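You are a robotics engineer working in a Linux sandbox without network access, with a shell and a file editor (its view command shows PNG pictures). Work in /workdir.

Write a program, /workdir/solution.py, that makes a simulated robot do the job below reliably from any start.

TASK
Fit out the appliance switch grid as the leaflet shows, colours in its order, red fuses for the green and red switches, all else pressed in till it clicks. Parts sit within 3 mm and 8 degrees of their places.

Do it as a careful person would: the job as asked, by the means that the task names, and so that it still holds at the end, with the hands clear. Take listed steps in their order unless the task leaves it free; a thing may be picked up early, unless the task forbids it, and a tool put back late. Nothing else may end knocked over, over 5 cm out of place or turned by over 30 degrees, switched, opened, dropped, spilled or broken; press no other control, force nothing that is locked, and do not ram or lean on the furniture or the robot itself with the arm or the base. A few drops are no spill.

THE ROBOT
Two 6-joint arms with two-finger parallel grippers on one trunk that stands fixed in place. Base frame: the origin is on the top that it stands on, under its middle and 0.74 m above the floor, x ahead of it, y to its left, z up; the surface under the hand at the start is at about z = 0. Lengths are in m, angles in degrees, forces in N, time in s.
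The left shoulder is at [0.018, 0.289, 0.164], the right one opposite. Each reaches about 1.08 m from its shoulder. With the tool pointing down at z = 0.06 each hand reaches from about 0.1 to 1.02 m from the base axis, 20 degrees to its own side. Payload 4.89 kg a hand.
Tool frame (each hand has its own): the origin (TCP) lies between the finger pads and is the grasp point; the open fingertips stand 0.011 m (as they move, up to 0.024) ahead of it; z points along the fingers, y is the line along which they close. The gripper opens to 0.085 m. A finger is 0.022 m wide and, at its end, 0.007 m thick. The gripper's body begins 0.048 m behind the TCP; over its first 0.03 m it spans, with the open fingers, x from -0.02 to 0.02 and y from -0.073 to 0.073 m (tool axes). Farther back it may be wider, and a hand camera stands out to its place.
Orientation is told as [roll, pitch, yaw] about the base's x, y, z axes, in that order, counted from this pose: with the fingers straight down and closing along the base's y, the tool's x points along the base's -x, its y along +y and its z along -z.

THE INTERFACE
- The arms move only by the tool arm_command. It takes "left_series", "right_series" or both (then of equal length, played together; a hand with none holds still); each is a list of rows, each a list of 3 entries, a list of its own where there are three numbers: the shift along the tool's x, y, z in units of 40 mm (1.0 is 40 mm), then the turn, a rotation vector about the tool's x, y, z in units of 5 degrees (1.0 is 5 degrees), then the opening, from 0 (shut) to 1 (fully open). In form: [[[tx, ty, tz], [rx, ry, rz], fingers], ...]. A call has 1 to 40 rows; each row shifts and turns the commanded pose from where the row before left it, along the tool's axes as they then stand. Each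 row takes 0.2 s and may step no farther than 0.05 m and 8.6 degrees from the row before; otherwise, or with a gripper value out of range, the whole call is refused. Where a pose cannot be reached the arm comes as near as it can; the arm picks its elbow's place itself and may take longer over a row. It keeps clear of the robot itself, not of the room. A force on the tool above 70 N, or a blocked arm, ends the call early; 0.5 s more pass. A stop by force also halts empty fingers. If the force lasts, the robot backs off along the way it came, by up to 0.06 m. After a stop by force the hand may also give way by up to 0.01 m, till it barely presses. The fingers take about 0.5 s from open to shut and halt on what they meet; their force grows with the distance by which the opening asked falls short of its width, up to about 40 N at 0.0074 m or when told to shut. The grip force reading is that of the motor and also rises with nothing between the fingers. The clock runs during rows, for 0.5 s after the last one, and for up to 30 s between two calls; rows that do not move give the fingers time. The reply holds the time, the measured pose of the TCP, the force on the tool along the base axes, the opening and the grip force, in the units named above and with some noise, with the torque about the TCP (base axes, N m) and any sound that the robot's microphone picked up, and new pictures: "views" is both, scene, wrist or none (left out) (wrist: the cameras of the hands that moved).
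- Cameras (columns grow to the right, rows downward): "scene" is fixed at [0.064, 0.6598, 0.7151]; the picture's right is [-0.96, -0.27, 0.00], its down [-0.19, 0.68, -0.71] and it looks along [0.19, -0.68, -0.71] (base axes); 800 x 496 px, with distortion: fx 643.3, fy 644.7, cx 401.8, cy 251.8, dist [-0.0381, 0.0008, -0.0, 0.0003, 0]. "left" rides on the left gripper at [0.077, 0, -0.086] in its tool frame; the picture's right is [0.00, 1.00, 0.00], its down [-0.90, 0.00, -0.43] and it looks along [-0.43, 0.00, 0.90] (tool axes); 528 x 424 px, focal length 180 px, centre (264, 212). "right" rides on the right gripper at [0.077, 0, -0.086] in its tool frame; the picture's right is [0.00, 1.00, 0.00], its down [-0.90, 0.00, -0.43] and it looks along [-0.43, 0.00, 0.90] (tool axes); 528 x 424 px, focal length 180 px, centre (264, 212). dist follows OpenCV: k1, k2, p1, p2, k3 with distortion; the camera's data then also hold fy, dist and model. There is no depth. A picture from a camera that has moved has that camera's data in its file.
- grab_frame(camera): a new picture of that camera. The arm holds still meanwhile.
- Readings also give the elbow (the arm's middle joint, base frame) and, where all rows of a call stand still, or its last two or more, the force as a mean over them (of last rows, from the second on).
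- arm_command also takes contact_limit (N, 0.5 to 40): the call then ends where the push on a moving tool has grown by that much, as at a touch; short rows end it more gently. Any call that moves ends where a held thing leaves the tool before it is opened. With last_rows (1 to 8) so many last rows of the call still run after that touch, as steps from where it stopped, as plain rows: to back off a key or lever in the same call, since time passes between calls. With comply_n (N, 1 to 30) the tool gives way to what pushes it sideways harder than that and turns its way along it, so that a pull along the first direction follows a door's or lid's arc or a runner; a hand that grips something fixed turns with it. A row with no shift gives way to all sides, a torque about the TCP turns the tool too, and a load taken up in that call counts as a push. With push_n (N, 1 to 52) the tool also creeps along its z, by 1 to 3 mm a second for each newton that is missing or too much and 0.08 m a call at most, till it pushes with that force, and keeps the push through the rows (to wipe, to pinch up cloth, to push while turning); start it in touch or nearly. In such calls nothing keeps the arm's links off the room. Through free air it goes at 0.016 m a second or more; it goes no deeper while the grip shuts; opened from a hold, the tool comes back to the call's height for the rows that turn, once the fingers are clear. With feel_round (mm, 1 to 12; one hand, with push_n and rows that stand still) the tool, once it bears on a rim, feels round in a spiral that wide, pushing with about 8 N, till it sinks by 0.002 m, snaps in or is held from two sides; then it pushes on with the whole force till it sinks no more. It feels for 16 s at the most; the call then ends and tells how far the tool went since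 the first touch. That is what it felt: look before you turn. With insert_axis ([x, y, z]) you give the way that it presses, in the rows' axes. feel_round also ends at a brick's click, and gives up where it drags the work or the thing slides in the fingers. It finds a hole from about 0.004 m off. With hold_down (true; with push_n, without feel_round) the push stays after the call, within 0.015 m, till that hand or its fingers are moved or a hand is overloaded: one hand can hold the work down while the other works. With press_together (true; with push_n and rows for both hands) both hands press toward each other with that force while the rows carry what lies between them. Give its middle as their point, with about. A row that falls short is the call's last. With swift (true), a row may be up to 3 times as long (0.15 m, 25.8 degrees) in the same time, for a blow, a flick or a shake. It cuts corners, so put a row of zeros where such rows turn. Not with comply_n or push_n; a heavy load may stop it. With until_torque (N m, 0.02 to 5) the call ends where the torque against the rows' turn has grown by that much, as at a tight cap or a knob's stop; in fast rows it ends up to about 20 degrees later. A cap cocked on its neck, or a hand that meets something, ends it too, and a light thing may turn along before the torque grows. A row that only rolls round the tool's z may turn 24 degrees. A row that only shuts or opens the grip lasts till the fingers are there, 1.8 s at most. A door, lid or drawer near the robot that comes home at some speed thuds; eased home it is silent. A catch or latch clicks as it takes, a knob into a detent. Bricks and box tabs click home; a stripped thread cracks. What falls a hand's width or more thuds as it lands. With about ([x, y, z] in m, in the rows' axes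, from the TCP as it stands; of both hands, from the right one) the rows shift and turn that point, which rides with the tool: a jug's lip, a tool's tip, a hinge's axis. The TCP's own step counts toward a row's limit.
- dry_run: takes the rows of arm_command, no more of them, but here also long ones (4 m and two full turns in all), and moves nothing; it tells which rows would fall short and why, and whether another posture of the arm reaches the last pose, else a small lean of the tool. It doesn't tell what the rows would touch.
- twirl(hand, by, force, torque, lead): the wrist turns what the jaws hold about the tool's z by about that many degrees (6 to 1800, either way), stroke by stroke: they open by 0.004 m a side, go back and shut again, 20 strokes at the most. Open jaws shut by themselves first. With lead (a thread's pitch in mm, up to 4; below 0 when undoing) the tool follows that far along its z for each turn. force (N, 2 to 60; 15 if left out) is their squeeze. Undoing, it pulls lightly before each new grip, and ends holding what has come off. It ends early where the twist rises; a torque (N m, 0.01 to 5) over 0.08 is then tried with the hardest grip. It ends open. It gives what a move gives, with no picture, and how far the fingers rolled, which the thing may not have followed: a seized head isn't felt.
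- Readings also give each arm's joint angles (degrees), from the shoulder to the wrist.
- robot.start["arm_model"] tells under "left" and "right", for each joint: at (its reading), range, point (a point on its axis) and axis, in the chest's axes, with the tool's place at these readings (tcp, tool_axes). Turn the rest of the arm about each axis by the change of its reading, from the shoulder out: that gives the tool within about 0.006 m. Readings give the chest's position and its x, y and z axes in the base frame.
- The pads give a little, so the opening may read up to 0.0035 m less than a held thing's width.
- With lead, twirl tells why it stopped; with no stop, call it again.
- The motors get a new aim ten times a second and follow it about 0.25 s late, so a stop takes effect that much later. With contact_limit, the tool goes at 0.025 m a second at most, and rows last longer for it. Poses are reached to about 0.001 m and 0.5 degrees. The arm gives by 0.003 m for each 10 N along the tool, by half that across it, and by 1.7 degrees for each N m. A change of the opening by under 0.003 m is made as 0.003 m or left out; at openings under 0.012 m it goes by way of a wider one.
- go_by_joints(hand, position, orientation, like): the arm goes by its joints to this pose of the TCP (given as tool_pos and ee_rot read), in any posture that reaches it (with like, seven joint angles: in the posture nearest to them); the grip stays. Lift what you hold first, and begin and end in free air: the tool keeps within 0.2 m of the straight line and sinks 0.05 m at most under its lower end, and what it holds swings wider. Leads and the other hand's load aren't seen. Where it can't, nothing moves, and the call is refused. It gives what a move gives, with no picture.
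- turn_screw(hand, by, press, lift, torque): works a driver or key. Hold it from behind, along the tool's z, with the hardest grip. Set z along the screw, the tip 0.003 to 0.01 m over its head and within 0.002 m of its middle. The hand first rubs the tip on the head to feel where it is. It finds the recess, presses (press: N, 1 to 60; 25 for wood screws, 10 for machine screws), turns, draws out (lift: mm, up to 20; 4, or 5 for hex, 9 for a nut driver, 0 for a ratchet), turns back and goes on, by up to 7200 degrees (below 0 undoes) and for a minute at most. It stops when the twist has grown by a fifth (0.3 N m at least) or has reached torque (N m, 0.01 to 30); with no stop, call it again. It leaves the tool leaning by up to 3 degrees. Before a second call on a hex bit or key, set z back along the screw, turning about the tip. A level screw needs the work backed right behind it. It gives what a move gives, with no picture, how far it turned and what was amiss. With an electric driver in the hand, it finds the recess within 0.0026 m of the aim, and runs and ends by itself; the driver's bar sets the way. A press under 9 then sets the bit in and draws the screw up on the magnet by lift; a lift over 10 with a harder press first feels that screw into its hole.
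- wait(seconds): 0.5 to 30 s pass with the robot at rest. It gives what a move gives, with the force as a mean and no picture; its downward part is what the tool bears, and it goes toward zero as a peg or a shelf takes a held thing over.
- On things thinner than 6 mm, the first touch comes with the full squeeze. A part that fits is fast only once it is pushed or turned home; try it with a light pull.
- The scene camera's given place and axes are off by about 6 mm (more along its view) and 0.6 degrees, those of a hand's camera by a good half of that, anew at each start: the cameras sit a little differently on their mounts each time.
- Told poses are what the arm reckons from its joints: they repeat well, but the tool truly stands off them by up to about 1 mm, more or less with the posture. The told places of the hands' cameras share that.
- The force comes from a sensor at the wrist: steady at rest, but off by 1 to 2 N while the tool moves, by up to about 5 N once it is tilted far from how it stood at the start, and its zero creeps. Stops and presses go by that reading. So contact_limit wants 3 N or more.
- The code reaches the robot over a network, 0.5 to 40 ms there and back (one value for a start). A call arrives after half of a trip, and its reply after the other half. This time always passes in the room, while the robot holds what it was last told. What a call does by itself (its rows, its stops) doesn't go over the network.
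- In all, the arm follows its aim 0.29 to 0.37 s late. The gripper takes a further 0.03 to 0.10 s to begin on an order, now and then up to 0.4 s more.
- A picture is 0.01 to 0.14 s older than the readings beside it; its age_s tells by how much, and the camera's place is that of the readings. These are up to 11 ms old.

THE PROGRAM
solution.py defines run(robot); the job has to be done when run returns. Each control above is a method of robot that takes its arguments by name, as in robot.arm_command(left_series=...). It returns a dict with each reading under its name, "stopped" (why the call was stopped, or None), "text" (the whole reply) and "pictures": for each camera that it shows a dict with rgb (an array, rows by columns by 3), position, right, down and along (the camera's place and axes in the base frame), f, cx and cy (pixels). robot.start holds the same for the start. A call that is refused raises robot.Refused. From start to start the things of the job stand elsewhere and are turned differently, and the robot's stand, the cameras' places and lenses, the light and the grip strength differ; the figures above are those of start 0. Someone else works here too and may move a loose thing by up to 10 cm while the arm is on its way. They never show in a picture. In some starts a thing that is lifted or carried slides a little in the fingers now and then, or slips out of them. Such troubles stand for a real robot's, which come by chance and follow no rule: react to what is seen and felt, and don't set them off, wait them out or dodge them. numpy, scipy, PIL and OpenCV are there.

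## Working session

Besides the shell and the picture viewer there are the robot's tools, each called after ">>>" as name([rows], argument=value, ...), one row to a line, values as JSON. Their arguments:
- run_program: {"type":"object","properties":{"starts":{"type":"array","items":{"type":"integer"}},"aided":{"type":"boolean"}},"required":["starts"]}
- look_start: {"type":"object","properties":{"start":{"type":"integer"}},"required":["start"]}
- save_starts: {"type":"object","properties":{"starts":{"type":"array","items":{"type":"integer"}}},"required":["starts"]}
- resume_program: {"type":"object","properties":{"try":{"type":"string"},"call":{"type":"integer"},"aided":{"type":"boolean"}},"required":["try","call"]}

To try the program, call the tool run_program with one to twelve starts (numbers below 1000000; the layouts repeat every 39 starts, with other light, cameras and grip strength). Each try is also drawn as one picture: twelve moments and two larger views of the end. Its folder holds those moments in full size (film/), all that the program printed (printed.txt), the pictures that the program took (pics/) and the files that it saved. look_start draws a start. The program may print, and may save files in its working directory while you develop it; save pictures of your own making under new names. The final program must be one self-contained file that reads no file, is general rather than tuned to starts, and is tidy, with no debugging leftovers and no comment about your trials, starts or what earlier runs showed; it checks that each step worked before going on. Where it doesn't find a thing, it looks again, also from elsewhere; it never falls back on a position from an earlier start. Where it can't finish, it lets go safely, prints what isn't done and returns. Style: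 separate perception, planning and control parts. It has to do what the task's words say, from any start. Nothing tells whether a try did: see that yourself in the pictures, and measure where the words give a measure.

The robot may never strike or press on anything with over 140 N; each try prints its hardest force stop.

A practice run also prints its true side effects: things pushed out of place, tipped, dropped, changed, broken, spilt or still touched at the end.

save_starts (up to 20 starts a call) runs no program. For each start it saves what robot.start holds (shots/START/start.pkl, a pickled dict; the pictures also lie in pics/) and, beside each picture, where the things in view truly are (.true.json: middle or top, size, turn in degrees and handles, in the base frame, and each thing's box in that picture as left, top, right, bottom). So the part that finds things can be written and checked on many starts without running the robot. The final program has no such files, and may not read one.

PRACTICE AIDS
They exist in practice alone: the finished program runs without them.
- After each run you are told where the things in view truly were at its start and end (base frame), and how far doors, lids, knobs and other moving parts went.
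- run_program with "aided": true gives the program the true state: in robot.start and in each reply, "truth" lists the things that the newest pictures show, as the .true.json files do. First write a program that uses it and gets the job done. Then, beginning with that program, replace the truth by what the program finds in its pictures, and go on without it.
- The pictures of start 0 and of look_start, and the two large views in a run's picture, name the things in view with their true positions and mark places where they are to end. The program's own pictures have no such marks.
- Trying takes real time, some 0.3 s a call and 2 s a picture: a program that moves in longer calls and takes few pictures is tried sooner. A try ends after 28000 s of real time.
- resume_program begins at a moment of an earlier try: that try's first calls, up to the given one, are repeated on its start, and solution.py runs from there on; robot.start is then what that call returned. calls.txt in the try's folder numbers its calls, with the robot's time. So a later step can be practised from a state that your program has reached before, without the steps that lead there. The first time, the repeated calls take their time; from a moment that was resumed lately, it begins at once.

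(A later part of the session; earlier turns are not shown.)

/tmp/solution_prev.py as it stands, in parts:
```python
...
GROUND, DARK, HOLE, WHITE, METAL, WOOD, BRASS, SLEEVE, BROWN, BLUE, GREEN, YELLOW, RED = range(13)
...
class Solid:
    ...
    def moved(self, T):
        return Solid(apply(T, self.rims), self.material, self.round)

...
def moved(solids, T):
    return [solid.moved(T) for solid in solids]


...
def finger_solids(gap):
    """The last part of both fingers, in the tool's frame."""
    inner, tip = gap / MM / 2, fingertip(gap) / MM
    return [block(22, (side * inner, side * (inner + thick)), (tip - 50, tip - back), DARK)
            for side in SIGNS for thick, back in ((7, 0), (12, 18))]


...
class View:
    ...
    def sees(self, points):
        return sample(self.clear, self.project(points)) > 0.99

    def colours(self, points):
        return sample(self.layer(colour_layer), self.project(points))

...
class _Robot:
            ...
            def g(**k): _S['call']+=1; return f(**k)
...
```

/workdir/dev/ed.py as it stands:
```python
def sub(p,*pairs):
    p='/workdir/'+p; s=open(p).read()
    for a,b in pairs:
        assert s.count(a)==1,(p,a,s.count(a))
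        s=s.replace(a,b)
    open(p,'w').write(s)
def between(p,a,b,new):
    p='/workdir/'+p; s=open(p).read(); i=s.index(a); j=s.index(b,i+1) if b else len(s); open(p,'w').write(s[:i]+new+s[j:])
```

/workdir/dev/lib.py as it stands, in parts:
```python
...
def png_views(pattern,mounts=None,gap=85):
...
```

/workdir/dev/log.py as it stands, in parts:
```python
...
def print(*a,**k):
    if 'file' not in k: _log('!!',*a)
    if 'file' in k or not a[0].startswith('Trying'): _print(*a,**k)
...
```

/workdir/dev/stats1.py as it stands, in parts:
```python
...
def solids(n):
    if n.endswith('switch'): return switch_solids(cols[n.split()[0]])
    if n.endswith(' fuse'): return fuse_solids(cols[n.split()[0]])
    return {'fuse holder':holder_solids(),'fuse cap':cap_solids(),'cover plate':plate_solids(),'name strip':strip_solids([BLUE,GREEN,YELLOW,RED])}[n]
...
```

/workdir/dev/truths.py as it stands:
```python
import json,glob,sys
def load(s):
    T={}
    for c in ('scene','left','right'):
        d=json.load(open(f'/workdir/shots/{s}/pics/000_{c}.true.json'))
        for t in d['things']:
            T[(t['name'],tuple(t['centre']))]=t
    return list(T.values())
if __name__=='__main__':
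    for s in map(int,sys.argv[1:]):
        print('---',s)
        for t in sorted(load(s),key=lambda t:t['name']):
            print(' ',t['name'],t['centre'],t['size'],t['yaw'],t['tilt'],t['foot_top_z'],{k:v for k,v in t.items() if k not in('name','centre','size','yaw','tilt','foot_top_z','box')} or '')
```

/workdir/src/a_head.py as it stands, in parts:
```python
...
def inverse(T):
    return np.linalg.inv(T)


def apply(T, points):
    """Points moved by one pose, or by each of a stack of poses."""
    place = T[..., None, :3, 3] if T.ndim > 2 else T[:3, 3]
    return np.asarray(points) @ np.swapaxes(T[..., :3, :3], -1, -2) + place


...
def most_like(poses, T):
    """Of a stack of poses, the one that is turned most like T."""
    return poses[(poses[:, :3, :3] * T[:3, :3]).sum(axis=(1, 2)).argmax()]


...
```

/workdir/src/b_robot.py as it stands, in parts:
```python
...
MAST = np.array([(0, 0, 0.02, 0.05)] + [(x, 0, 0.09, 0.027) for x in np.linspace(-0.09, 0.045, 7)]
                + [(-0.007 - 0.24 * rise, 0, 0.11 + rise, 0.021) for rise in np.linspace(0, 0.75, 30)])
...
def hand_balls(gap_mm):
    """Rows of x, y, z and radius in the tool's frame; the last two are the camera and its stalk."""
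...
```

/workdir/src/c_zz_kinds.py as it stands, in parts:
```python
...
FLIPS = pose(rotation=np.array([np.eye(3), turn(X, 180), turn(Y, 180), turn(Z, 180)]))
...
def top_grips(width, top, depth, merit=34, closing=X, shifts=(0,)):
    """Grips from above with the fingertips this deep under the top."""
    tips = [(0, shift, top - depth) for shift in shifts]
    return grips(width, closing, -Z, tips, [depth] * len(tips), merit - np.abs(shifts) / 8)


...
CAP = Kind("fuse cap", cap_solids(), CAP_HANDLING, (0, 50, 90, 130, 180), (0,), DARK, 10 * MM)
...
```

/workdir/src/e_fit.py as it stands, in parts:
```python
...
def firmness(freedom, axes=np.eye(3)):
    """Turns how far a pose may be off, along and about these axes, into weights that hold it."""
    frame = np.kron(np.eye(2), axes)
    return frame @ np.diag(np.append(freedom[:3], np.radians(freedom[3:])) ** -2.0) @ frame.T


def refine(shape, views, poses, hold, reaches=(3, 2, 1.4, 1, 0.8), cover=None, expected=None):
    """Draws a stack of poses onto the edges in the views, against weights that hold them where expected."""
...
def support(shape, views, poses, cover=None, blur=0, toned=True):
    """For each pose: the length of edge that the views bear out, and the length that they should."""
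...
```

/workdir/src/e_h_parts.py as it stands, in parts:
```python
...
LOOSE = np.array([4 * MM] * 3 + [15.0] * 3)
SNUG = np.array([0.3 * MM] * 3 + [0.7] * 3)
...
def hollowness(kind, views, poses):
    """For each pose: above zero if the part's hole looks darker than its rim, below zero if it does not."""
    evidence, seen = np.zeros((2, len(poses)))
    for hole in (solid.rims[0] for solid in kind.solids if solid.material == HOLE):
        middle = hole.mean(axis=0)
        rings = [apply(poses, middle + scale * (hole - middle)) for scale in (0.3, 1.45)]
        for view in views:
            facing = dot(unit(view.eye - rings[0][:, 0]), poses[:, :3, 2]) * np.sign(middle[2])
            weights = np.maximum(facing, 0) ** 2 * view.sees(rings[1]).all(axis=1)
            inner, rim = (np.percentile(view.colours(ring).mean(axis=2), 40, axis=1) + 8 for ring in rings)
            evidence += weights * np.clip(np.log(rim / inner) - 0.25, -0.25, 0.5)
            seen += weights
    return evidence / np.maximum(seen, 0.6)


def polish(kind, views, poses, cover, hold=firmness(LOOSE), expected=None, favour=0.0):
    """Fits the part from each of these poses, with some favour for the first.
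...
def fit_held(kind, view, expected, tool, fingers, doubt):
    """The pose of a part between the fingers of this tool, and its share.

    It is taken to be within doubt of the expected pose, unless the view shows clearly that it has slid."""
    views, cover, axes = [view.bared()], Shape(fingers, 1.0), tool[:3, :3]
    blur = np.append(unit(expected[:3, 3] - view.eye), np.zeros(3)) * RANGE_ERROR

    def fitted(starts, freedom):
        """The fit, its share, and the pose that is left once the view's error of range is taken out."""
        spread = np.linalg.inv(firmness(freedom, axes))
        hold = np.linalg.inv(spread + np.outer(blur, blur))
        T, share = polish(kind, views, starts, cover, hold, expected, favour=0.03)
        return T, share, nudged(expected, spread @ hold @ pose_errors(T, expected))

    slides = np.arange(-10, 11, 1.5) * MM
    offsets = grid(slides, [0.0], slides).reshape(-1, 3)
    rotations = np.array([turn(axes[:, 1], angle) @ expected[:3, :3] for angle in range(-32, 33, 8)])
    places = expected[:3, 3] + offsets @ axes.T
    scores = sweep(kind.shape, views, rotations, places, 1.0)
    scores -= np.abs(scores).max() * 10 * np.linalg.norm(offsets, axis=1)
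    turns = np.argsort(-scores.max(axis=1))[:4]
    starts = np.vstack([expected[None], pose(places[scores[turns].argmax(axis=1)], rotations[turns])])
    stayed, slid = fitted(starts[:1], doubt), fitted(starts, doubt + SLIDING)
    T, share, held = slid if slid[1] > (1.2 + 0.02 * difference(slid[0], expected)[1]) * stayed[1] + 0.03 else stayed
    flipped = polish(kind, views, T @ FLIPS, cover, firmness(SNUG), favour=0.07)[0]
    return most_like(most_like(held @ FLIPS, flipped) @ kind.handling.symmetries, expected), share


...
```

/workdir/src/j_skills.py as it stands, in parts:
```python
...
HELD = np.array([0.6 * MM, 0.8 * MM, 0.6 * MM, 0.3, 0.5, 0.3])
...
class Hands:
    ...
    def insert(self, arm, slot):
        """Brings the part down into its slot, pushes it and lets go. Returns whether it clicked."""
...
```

View /workdir/view/caps.png

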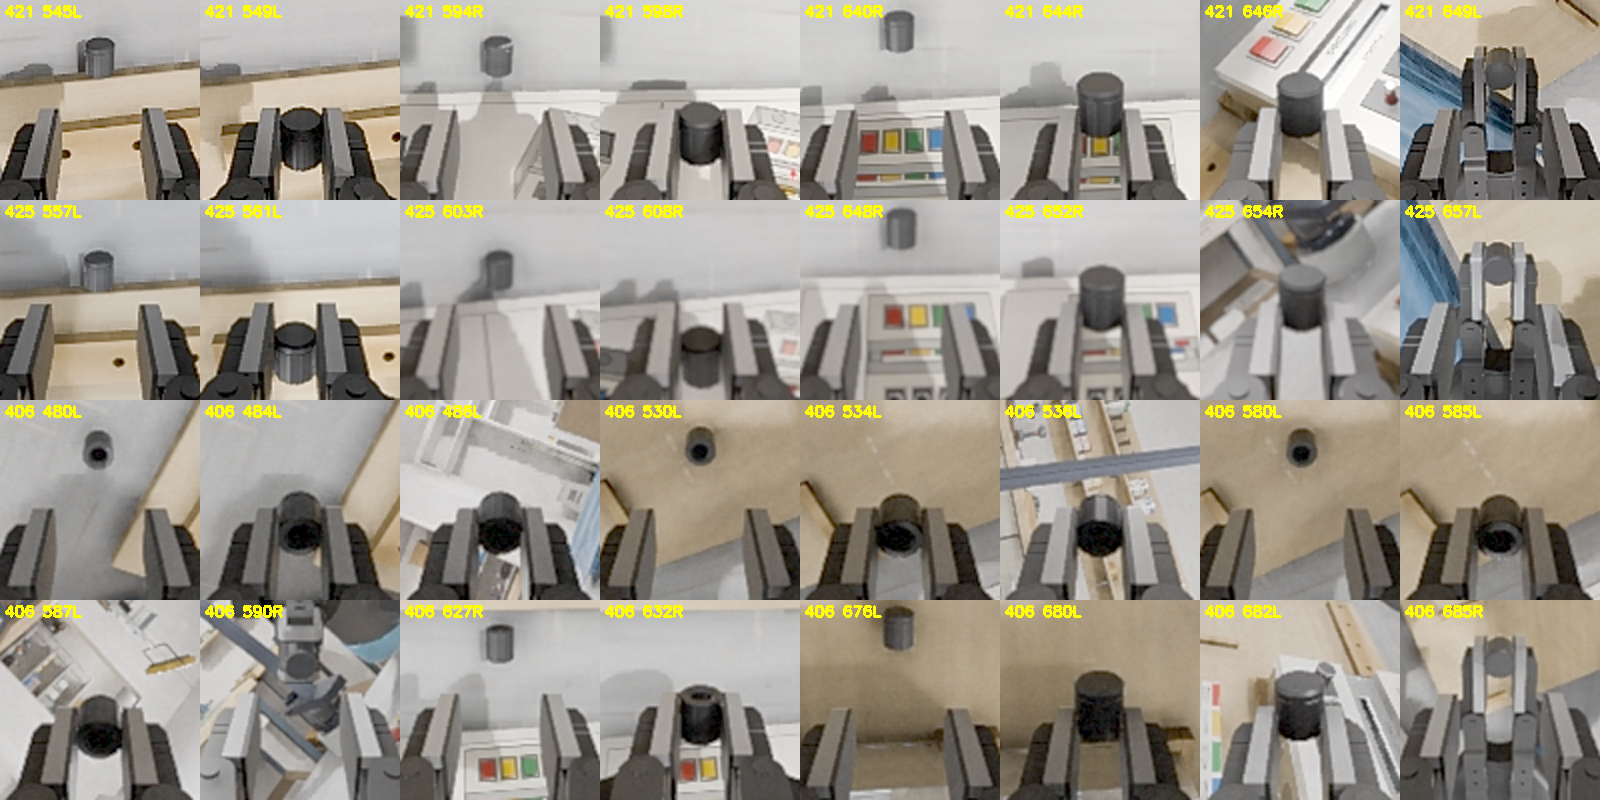

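```bash
cd /workdir; cat > dev/t63.py <<'P'
from lib import *
O=[o for o in pickle.load(open('caps.pkl','rb')) if o['type']=='held' and o['own'] and (o['flip'] or o['rim']<8 or o['hole'])]
res=[]
for o in O:
    pic,side,lens,gaps=o['view']; v=View(pic,side,lens,hand_balls(16)[:-2],MAST)
    T,s=fit_held(CAP,v,o['expected'],o['tool'],moved(finger_solids(gaps[side]),o['tool']),HELD)
    fl=T[:3,2]@o['expected'][:3,2]<0
    if fl or o['flip']: print(o['run'],o['pic'],'was',o['flip'],'now',fl,f"rim {o['rim']:.1f}")
print(len(O),'logged views')
# hole-up caps held in deep shadow, expected either way round
for run,names in(('040_start427','531_right 581_right 583_right 630_right 632_right 1113_right 1162_right'),('039_start406','484_left 486_left 534_left 536_left 585_left')):
    for n in names.split():
        v=png_views(f'/workdir/runs/{run}/pics/{n}.png',gap=16)[0]; g=top_grips(15.8,8.7,7.3)[0]
        up=v.tool@inverse(g.pose)@FLIPS[1]; r=[]
        for E in(up,up@FLIPS[1]):
            T,s=fit_held(CAP,v,E,v.tool,moved(finger_solids(0.016),v.tool),HELD*2); r.append('hole-up' if T[:3,2]@up[:3,2]>0 else 'hole-down')
        print(run,n,'expected hole-up ->',r[0],'| expected hole-down ->',r[1],f'{s:.2f}')
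P
cd dev; echo BEFORE; python t63.py | tail -12; cd ..; python - <<'P'
import sys; sys.path.insert(0,'dev')
from ed import sub
sub('src/e_h_parts.py',
('''    """For each pose: above zero if the part's hole looks darker than its rim, below zero if it does not."""
''','''    """For each pose: above zero if the part's hole looks darker than its rim, below zero if it does not.

    A view in which the rim itself is black tells nothing."""
'''),
('''            weights = np.maximum(facing, 0) ** 2 * view.sees(rings[1]).all(axis=1)
            inner, rim = (np.percentile(view.colours(ring).mean(axis=2), 40, axis=1) + 8 for ring in rings)
            evidence += weights * np.clip(np.log(rim / inner) - 0.25, -0.25, 0.5)
''','''            inner, rim = (np.percentile(view.colours(ring).mean(axis=2), 40, axis=1) for ring in rings)
            lit = np.clip((rim - 1.5) / 5, 0, 1)
            weights = np.maximum(facing, 0) ** 2 * lit * view.sees(rings[1]).all(axis=1)
            evidence += weights * np.clip(np.log((rim + 8) / (inner + 8)) - 0.25, -0.25, 0.5)
'''))
P
cd dev; echo AFTER; python t63.py
```

```text
BEFORE
040_start427 531_right expected hole-up -> hole-up | expected hole-down -> hole-down 0.33
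040_start427 581_right expected hole-up -> hole-up | expected hole-down -> hole-down 0.24
040_start427 583_right expected hole-up -> hole-up | expected hole-down -> hole-up 0.33
040_start427 630_right expected hole-up -> hole-up | expected hole-down -> hole-down 0.34
040_start427 632_right expected hole-up -> hole-up | expected hole-down -> hole-up 0.24
040_start427 1113_right expected hole-up -> hole-up | expected hole-down -> hole-down 0.23
040_start427 1162_right expected hole-up -> hole-up | expected hole-down -> hole-down 0.23
039_start406 484_left expected hole-up -> hole-up | expected hole-down -> hole-down 0.66
039_start406 486_left expected hole-up -> hole-down | expected hole-down -> hole-down 0.70
039_start406 534_left expected hole-up -> hole-up | expected hole-down -> hole-up 0.34
039_start406 536_left expected hole-up -> hole-down | expected hole-down -> hole-down 0.52
039_start406 585_left expected hole-up -> hole-up | expected hole-down -> hole-up 0.21
AFTER
022_start192 164 was True now True rim 14.8
023_start187 150 was True now True rim 12.6
024_start191 185 was True now True rim 13.8
024_start193 341 was True now True rim 1.3
024_start193 342 was True now True rim 41.0
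032_start186 145 was True now True rim 45.0
032_start231 180 was True now True rim 13.4
036_start301 167 was True now True rim 10.6
84 logged views
040_start427 531_right expected hole-up -> hole-up | expected hole-down -> hole-down 0.33
040_start427 581_right expected hole-up -> hole-up | expected hole-down -> hole-down 0.24
040_start427 583_right expected hole-up -> hole-up | expected hole-down -> hole-up 0.33
040_start427 630_right expected hole-up -> hole-up | expected hole-down -> hole-down 0.34
040_start427 632_right expected hole-up -> hole-up | expected hole-down -> hole-up 0.24
040_start427 1113_right expected hole-up -> hole-up | expected hole-down -> hole-down 0.23
040_start427 1162_right expected hole-up -> hole-up | expected hole-down -> hole-down 0.23
039_start406 484_left expected hole-up -> hole-up | expected hole-down -> hole-down 0.66
039_start406 486_left expected hole-up -> hole-down | expected hole-down -> hole-down 0.70
039_start406 534_left expected hole-up -> hole-up | expected hole-down -> hole-up 0.34
039_start406 536_left expected hole-up -> hole-down | expected hole-down -> hole-down 0.52
039_start406 585_left expected hole-up -> hole-up | expected hole-down -> hole-up 0.21
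```

```bash
cd /workdir/dev; cat > t64.py <<'P'
import lib
from lib import *
def pol(kind, views, poses, cover, hold=firmness(LOOSE), expected=None, favour=0.0):
    P = refine(kind.shape, views, poses, hold, cover=cover, expected=expected)
    found, due = support(kind.shape, views, P, cover)
    shares = found / (0.8 * due + 0.2 * due.max() + 10); h=hollowness(kind, views, P)
    if favour==0.07:
        hole=[s.rims[0] for s in CAP.solids if s.material==HOLE][0]; mid=hole.mean(0); v=views[0]
        lv=[[np.percentile(v.colours(apply(Q,mid+s*(hole-mid))).mean(1),40) for s in(0.3,1.45)] for Q in P[:2]]
        print('   shares',shares.round(2),'0.3h',(0.3*h).round(3),'inner/rim',np.round(lv,1).tolist())
    best = (shares + 0.3 * h + favour * (np.arange(len(poses)) == 0)).argmax()
    return P[best], shares[best]
lib.polish=pol
for o in pickle.load(open('caps.pkl','rb')):
    if o['type']=='held' and o['flip']:
        pic,side,lens,gaps=o['view']; v=View(pic,side,lens,hand_balls(16)[:-2],MAST); print(o['run'],o['pic'])
        fit_held(CAP,v,o['expected'],o['tool'],moved(finger_solids(gaps[side]),o['tool']),HELD)
for run,names in(('040_start427','531_right 581_right 583_right 630_right 1113_right'),('039_start406','484_left 486_left 536_left')):
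    for n in names.split():
        v=png_views(f'/workdir/runs/{run}/pics/{n}.png',gap=16)[0]; print(run,n)
        for depth in(5,7.3,9):
            g=top_grips(15.8,8.7,depth)[0]; up=v.tool@inverse(g.pose)@FLIPS[1]
            fit_held(CAP,v,up,v.tool,moved(finger_solids(0.016),v.tool),HELD*3)
P
python t64.py
```

```text
022_start192 164
   shares [0.31 0.42 0.42 0.31] 0.3h [-0.043  0.     0.    -0.044] inner/rim [[21.100000381469727, 14.5], [38.20000076293945, 35.20000076293945]]
023_start187 150
   shares [0.31 0.4  0.4  0.31] 0.3h [-0.041  0.     0.    -0.042] inner/rim [[14.699999809265137, 15.0], [62.5, 46.599998474121094]]
024_start191 185
   shares [0.31 0.41 0.41 0.31] 0.3h [-0.042  0.     0.    -0.044] inner/rim [[17.5, 13.899999618530273], [45.79999923706055, 41.099998474121094]]
024_start193 341
   shares [0.35 0.46 0.46 0.35] 0.3h [-0.002  0.     0.    -0.002] inner/rim [[0.4000000059604645, 1.899999976158142], [28.299999237060547, 28.299999237060547]]
024_start193 342
   shares [0.35 0.39 0.39 0.35] 0.3h [0.   0.15 0.15 0.  ] inner/rim [[37.70000076293945, 33.5], [1.2000000476837158, 39.20000076293945]]
032_start186 145
   shares [0.62 0.67 0.67 0.62] 0.3h [0.    0.052 0.05  0.   ] inner/rim [[21.899999618530273, 20.200000762939453], [15.899999618530273, 44.400001525878906]]
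032_start231 180
   shares [0.21 0.29 0.29 0.21] 0.3h [-0.043  0.     0.    -0.044] inner/rim [[20.0, 13.100000381469727], [45.29999923706055, 39.20000076293945]]
036_start301 167
   shares [0.27 0.36 0.36 0.27] 0.3h [-0.045  0.     0.    -0.044] inner/rim [[14.600000381469727, 10.5], [43.099998474121094, 40.20000076293945]]
040_start427 531_right
   shares [0.45 0.48 0.48 0.45] 0.3h [0.06 0.   0.   0.06] inner/rim [[0.5, 5.300000190734863], [34.900001525878906, 27.100000381469727]]
   shares [0.45 0.48 0.48 0.45] 0.3h [0.068 0.    0.    0.068] inner/rim [[0.5, 5.599999904632568], [34.900001525878906, 26.299999237060547]]
   shares [0.45 0.48 0.48 0.45] 0.3h [0.064 0.    0.    0.064] inner/rim [[0.5, 5.5], [34.79999923706055, 25.700000762939453]]
040_start427 581_right
   shares [0.32 0.34 0.34 0.32] 0.3h [-0.003  0.     0.    -0.003] inner/rim [[0.4000000059604645, 1.899999976158142], [27.5, 21.700000762939453]]
   shares [0.32 0.34 0.34 0.32] 0.3h [-0.003  0.     0.    -0.003] inner/rim [[0.4000000059604645, 1.899999976158142], [27.5, 21.200000762939453]]
   shares [0.32 0.33 0.33 0.32] 0.3h [-0.003  0.     0.    -0.003] inner/rim [[0.4000000059604645, 1.899999976158142], [27.5, 20.600000381469727]]
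040_start427 583_right
   shares [0.33 0.22 0.22 0.33] 0.3h [0.15 0.   0.   0.15] inner/rim [[3.0999999046325684, 31.100000381469727], [40.20000076293945, 38.599998474121094]]
   shares [0.43 0.26 0.26 0.43] 0.3h [0.15 0.   0.   0.15] inner/rim [[2.5999999046325684, 39.099998474121094], [39.599998474121094, 39.0]]
   shares [0.35 0.26 0.26 0.35] 0.3h [0.148 0.    0.    0.148] inner/rim [[2.0999999046325684, 26.200000762939453], [43.099998474121094, 42.0]]
040_start427 630_right
   shares [0.32 0.34 0.34 0.32] 0.3h [-0.001  0.     0.    -0.001] inner/rim [[0.10000000149011612, 1.600000023841858], [25.5, 20.899999618530273]]
   shares [0.32 0.33 0.33 0.32] 0.3h [-0.001  0.     0.    -0.001] inner/rim [[0.10000000149011612, 1.7000000476837158], [25.399999618530273, 20.100000381469727]]
   shares [0.32 0.32 0.32 0.32] 0.3h [-0.002  0.     0.    -0.002] inner/rim [[0.10000000149011612, 1.899999976158142], [25.399999618530273, 20.899999618530273]]
040_start427 1113_right
   shares [0.29 0.33 0.33 0.29] 0.3h [0. 0. 0. 0.] inner/rim [[0.30000001192092896, 1.100000023841858], [26.0, 22.0]]
   shares [0.2  0.22 0.22 0.2 ] 0.3h [0. 0. 0. 0.] inner/rim [[0.5, 1.2999999523162842], [26.5, 25.600000381469727]]
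   shares [0.3  0.33 0.33 0.3 ] 0.3h [0. 0. 0. 0.] inner/rim [[0.30000001192092896, 1.2000000476837158], [25.899999618530273, 20.899999618530273]]
039_start406 484_left
   shares [0.51 0.49 0.49 0.51] 0.3h [0.011 0.    0.    0.011] inner/rim [[0.10000000149011612, 3.299999952316284], [20.0, 18.700000762939453]]
   shares [0.5  0.56 0.56 0.5 ] 0.3h [0.132 0.    0.    0.132] inner/rim [[0.10000000149011612, 8.199999809265137], [19.899999618530273, 19.100000381469727]]
   shares [0.51 0.57 0.57 0.51] 0.3h [0.142 0.    0.    0.142] inner/rim [[0.10000000149011612, 8.800000190734863], [19.700000762939453, 18.899999618530273]]
039_start406 486_left
   shares [0.48 0.62 0.62 0.48] 0.3h [-0.004  0.     0.    -0.004] inner/rim [[0.699999988079071, 2.299999952316284], [33.20000076293945, 26.100000381469727]]
   shares [0.48 0.63 0.63 0.48] 0.3h [0.001 0.    0.    0.001] inner/rim [[0.6000000238418579, 3.200000047683716], [33.099998474121094, 26.399999618530273]]
   shares [0.47 0.63 0.63 0.47] 0.3h [0.001 0.    0.    0.001] inner/rim [[0.6000000238418579, 3.200000047683716], [33.099998474121094, 26.600000381469727]]
039_start406 536_left
   shares [0.36 0.44 0.44 0.36] 0.3h [-0.001  0.     0.    -0.001] inner/rim [[0.800000011920929, 1.600000023841858], [90.19999694824219, 26.399999618530273]]
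   shares [0.35 0.47 0.47 0.35] 0.3h [0. 0. 0. 0.] inner/rim [[0.800000011920929, 1.399999976158142], [90.30000305175781, 26.700000762939453]]
   shares [0.34 0.45 0.45 0.34] 0.3h [0. 0. 0. 0.] inner/rim [[0.800000011920929, 1.399999976158142], [90.30000305175781, 26.700000762939453]]
```

```bash
cd /workdir; python - <<'P'
import sys; sys.path.insert(0,'dev')
from ed import sub
sub('src/e_h_parts.py',
('''    flipped = polish(kind, views, T @ FLIPS, cover, firmness(SNUG), favour=0.07)[0]
    return most_like(most_like(held @ FLIPS, flipped) @ kind.handling.symmetries, expected), share
''','''    held = most_like(held @ FLIPS, right_way_round(kind, views, T, cover))
    return most_like(held @ kind.handling.symmetries, expected), share


def right_way_round(kind, views, T, cover):
    """This pose, or its reverse if the views clearly show that; only a hole tells the ends of a round part apart."""
    best = polish(kind, views, T @ FLIPS, cover, firmness(SNUG), favour=0.07)[0]
    as_is, as_best = hollowness(kind, views, np.array([T, best]))
    return T if kind.solids[0].round and as_best < as_is + 0.05 else best
'''))
P
awk 'length>120' src/*.py; cd dev; python t63.py; cat > t65.py <<'P'
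from lib import *
# every logged own-camera view of a held cap, expected the wrong way round: how often is that noticed?
O=[o for o in pickle.load(open('caps.pkl','rb')) if o['type']=='held' and o['own'] and not o['flip']][::3]
ok=kept=0
for o in O:
    pic,side,lens,gaps=o['view']; v=View(pic,side,lens,hand_balls(16)[:-2],MAST); F=moved(finger_solids(gaps[side]),o['tool'])
    kept+=fit_held(CAP,v,o['expected'],o['tool'],F,HELD)[0][:3,2]@o['T'][:3,2]>0
    ok+=fit_held(CAP,v,o['expected']@FLIPS[1],o['tool'],F,HELD)[0][:3,2]@o['T'][:3,2]>0
print(len(O),'kept',kept,'corrected',ok)
P
python t65.py
```

```text
022_start192 164 was True now True rim 14.8
023_start187 150 was True now True rim 12.6
024_start191 185 was True now True rim 13.8
024_start193 341 was True now False rim 1.3
024_start193 342 was True now True rim 41.0
032_start186 145 was True now True rim 45.0
032_start231 180 was True now True rim 13.4
036_start301 167 was True now True rim 10.6
84 logged views
040_start427 531_right expected hole-up -> hole-up | expected hole-down -> hole-down 0.33
040_start427 581_right expected hole-up -> hole-up | expected hole-down -> hole-down 0.24
040_start427 583_right expected hole-up -> hole-up | expected hole-down -> hole-up 0.33
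040_start427 630_right expected hole-up -> hole-up | expected hole-down -> hole-down 0.34
040_start427 632_right expected hole-up -> hole-up | expected hole-down -> hole-up 0.24
040_start427 1113_right expected hole-up -> hole-up | expected hole-down -> hole-down 0.23
040_start427 1162_right expected hole-up -> hole-up | expected hole-down -> hole-down 0.23
039_start406 484_left expected hole-up -> hole-up | expected hole-down -> hole-down 0.66
039_start406 486_left expected hole-up -> hole-up | expected hole-down -> hole-down 0.70
039_start406 534_left expected hole-up -> hole-up | expected hole-down -> hole-up 0.34
039_start406 536_left expected hole-up -> hole-up | expected hole-down -> hole-down 0.52
039_start406 585_left expected hole-up -> hole-up | expected hole-down -> hole-up 0.21
173 kept 173 corrected 160
```

```bash
cd /workdir && cat build.sh && diff -r src src_bak_037; ./build.sh && md5sum solution.py && wc solution.py && python -c "import solution"
```

```text
#!/bin/sh
cd /workdir; python - "$@" <<'P'
import glob,sys
parts=[open(f).read().strip('\n') for f in sorted(glob.glob('src/*.py'))+sys.argv[1:]]
open('solution.py','w').write('\n\n\n'.join(parts)+'\n')
P
python -m py_compile solution.py
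diff -r src/e_h_parts.py src_bak_037/e_h_parts.py
61,63c61
<     """For each pose: above zero if the part's hole looks darker than its rim, below zero if it does not.
< 
<     A view in which the rim itself is black tells nothing."""
---
>     """For each pose: above zero if the part's hole looks darker than its rim, below zero if it does not."""
70,73c68,70
<             inner, rim = (np.percentile(view.colours(ring).mean(axis=2), 40, axis=1) for ring in rings)
<             lit = np.clip((rim - 1.5) / 5, 0, 1)
<             weights = np.maximum(facing, 0) ** 2 * lit * view.sees(rings[1]).all(axis=1)
<             evidence += weights * np.clip(np.log((rim + 8) / (inner + 8)) - 0.25, -0.25, 0.5)
---
>             weights = np.maximum(facing, 0) ** 2 * view.sees(rings[1]).all(axis=1)
>             inner, rim = (np.percentile(view.colours(ring).mean(axis=2), 40, axis=1) + 8 for ring in rings)
>             evidence += weights * np.clip(np.log(rim / inner) - 0.25, -0.25, 0.5)
164,172c161,162
<     held = most_like(held @ FLIPS, right_way_round(kind, views, T, cover))
<     return most_like(held @ kind.handling.symmetries, expected), share
< 
< 
< def right_way_round(kind, views, T, cover):
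<     """This pose, or its reverse if the views clearly show that; only a hole tells the ends of a round part apart."""
<     best = polish(kind, views, T @ FLIPS, cover, firmness(SNUG), favour=0.07)[0]
<     as_is, as_best = hollowness(kind, views, np.array([T, best]))
<     return T if kind.solids[0].round and as_best < as_is + 0.05 else best
---
>     flipped = polish(kind, views, T @ FLIPS, cover, firmness(SNUG), favour=0.07)[0]
>     return most_like(most_like(held @ FLIPS, flipped) @ kind.handling.symmetries, expected), share
d5acea845a3449aee41f301f6f02bb70  solution.py
  2585  15461 128649 solution.py
```

>>> run_program(starts=[427,406])

```text
start 427: the program ran to its end; ended at 1040 s after 536 calls; force stops 0; side effects: none; picture: runs/041_start427/film.png
truly, at the start (base frame, m): brown fuse middle [0.24, -0.207, 0.025], turned -90.0 degrees; red fuse middle [0.24, -0.165, 0.025], turned -90.0 degrees; brown fuse middle [0.24, -0.249, 0.025], turned -90.0 degrees; red fuse middle [0.24, -0.291, 0.025], turned -90.0 degrees; blue fridge switch middle [0.245, 0.177, 0.034], turned -90.0 degrees; fuse holder middle [0.165, 0.125, 0.012], turned -2.0 degrees; fuse cap middle [0.496, -0.181, 0.009], turned 60.0 degrees; green hood switch middle [0.253, 0.12, 0.025], turned -1.0 degrees; fuse holder middle [0.311, 0.117, 0.024], turned 1.0 degrees; fuse cap middle [0.179, -0.048, 0.009], turned -75.0 degrees; yellow washer switch middle [0.245, 0.223, 0.034], turned -90.0 degrees; fuse holder middle [0.164, 0.028, 0.012], turned 153.0 degrees; fuse cap middle [0.349, -0.259, 0.021], turned -40.0 degrees; red hob switch middle [0.147, -0.202, 0.013], turned -179.0 degrees; fuse holder middle [0.325, 0.223, 0.031], turned -90.0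 degrees; fuse cap middle [0.273, -0.259, 0.021], turned 73.0 degrees
truly, at the end (base frame, m): blue fridge switch middle [0.243, 0.002, 0.046], turned -90.0 degrees; fuse holder middle [0.339, -0.053, 0.043], turned -90.0 degrees; fuse cap middle [0.339, -0.081, 0.071], turned 175.0 degrees; green hood switch middle [0.243, -0.026, 0.046], turned 90.0 degrees; fuse holder middle [0.339, -0.025, 0.043], turned 90.0 degrees; fuse cap middle [0.339, -0.025, 0.071], turned -153.0 degrees; yellow washer switch middle [0.243, -0.054, 0.046], turned -90.0 degrees; fuse holder middle [0.339, -0.081, 0.043], turned 90.0 degrees; fuse cap middle [0.339, 0.003, 0.071], turned 47.0 degrees; red hob switch middle [0.243, -0.082, 0.046], turned 90.0 degrees; fuse holder middle [0.339, 0.003, 0.043], turned -90.0 degrees; fuse cap middle [0.339, -0.053, 0.071], turned -14.0 degrees; cover plate middle [0.243, -0.04, 0.056], turned -90.0 degrees; cover plate middle [0.339, -0.039, 0.056], turned -90.0 degrees; name strip middle [0.291, -0.039, 0.056], turned -90.0 degrees
All is fitted.

start 406: the program ran to its end; ended at 1146 s after 565 calls; force stops 0; side effects: none; picture: runs/041_start406/film.png
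truly, at the start (base frame, m): blue fridge switch middle [0.343, 0.113, 0.025], turned -90.0 degrees; fuse holder middle [0.154, 0.135, 0.012], turned 106.0 degrees; fuse cap middle [0.48, -0.103, 0.008], turned 179.0 degrees; green hood switch middle [0.245, 0.085, 0.034], turned -90.0 degrees; fuse holder middle [0.163, 0.046, 0.012], turned -136.0 degrees; fuse cap middle [0.29, 0.058, 0.021], turned 162.0 degrees; yellow washer switch middle [0.203, 0.209, 0.025], turned -113.0 degrees; fuse holder middle [0.325, 0.177, 0.031], turned -90.0 degrees; fuse cap middle [0.268, -0.283, 0.021], turned 40.0 degrees; red hob switch middle [0.245, 0.131, 0.034], turned -90.0 degrees; fuse holder middle [0.325, 0.223, 0.031], turned -90.0 degrees; fuse cap middle [0.164, -0.262, 0.009], turned 28.0 degrees; cover plate middle [0.41, 0.16, 0.024], turned -90.0 degrees; cover plate middle [0.41, -0.24, 0.024], turned -90.0 degrees; name strip middle [0.42, -0.04, 0.025], turned -90.0 degrees; switch grid leaflet middle [0.624, 0.048, 0.133], turned -86.0 degrees
truly, at the end (base frame, m): red fuse middle [0.34, -0.082, 0.064], turned 180.0 degrees; blue fridge switch middle [0.243, 0.002, 0.046], turned 90.0 degrees; fuse holder middle [0.339, -0.054, 0.043], turned -90.0 degrees; fuse cap middle [0.339, -0.082, 0.071], turned 91.0 degrees; green hood switch middle [0.243, -0.026, 0.046], turned -90.0 degrees; fuse holder middle [0.339, -0.082, 0.043], turned 90.0 degrees; fuse cap middle [0.339, 0.002, 0.071], turned 178.0 degrees; yellow washer switch middle [0.243, -0.054, 0.046], turned -90.0 degrees; fuse holder middle [0.339, 0.002, 0.043], turned -90.0 degrees; fuse cap middle [0.339, -0.026, 0.071], turned -51.0 degrees; red hob switch middle [0.243, -0.082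, 0.046], turned -90.0 degrees; fuse holder middle [0.339, -0.026, 0.043], turned -90.0 degrees; fuse cap middle [0.339, -0.054, 0.071], turned -48.0 degrees; cover plate middle [0.243, -0.04, 0.056], turned -90.0 degrees; cover plate middle [0.339, -0.04, 0.056], turned -90.0 degrees; name strip middle [0.291, -0.04, 0.056], turned -90.0 degrees
Trying again: the other hand cannot take the fuse cap
All is fitted.
```

```bash
cd /workdir && md5sum solution.py && mkdir -p src_bak_041 && cp src/*.py src_bak_041/ && ls runs | sed 's/.*start//' | sort -n | uniq | tr '\n' ' '; echo; cat runs/041_start427/printed.txt runs/041_start406/printed.txt
```

```text
d5acea845a3449aee41f301f6f02bb70  solution.py
0 1 4 14 40 41 42 43 44 45 46 47 48 49 50 51 78 79 81 92 93 94 98 99 103 104 106 115 117 118 119 120 121 122 123 124 125 126 156 157 158 163 164 165 166 167 168 169 172 173 174 175 176 177 178 179 180 181 182 183 184 185 186 187 188 189 190 191 192 193 194 231 300 301 391 393 394 395 396 398 404 405 406 408 410 411 413 416 419 421 423 424 425 427 
All is fitted.
Trying again: the other hand cannot take the fuse cap
All is fitted.
```

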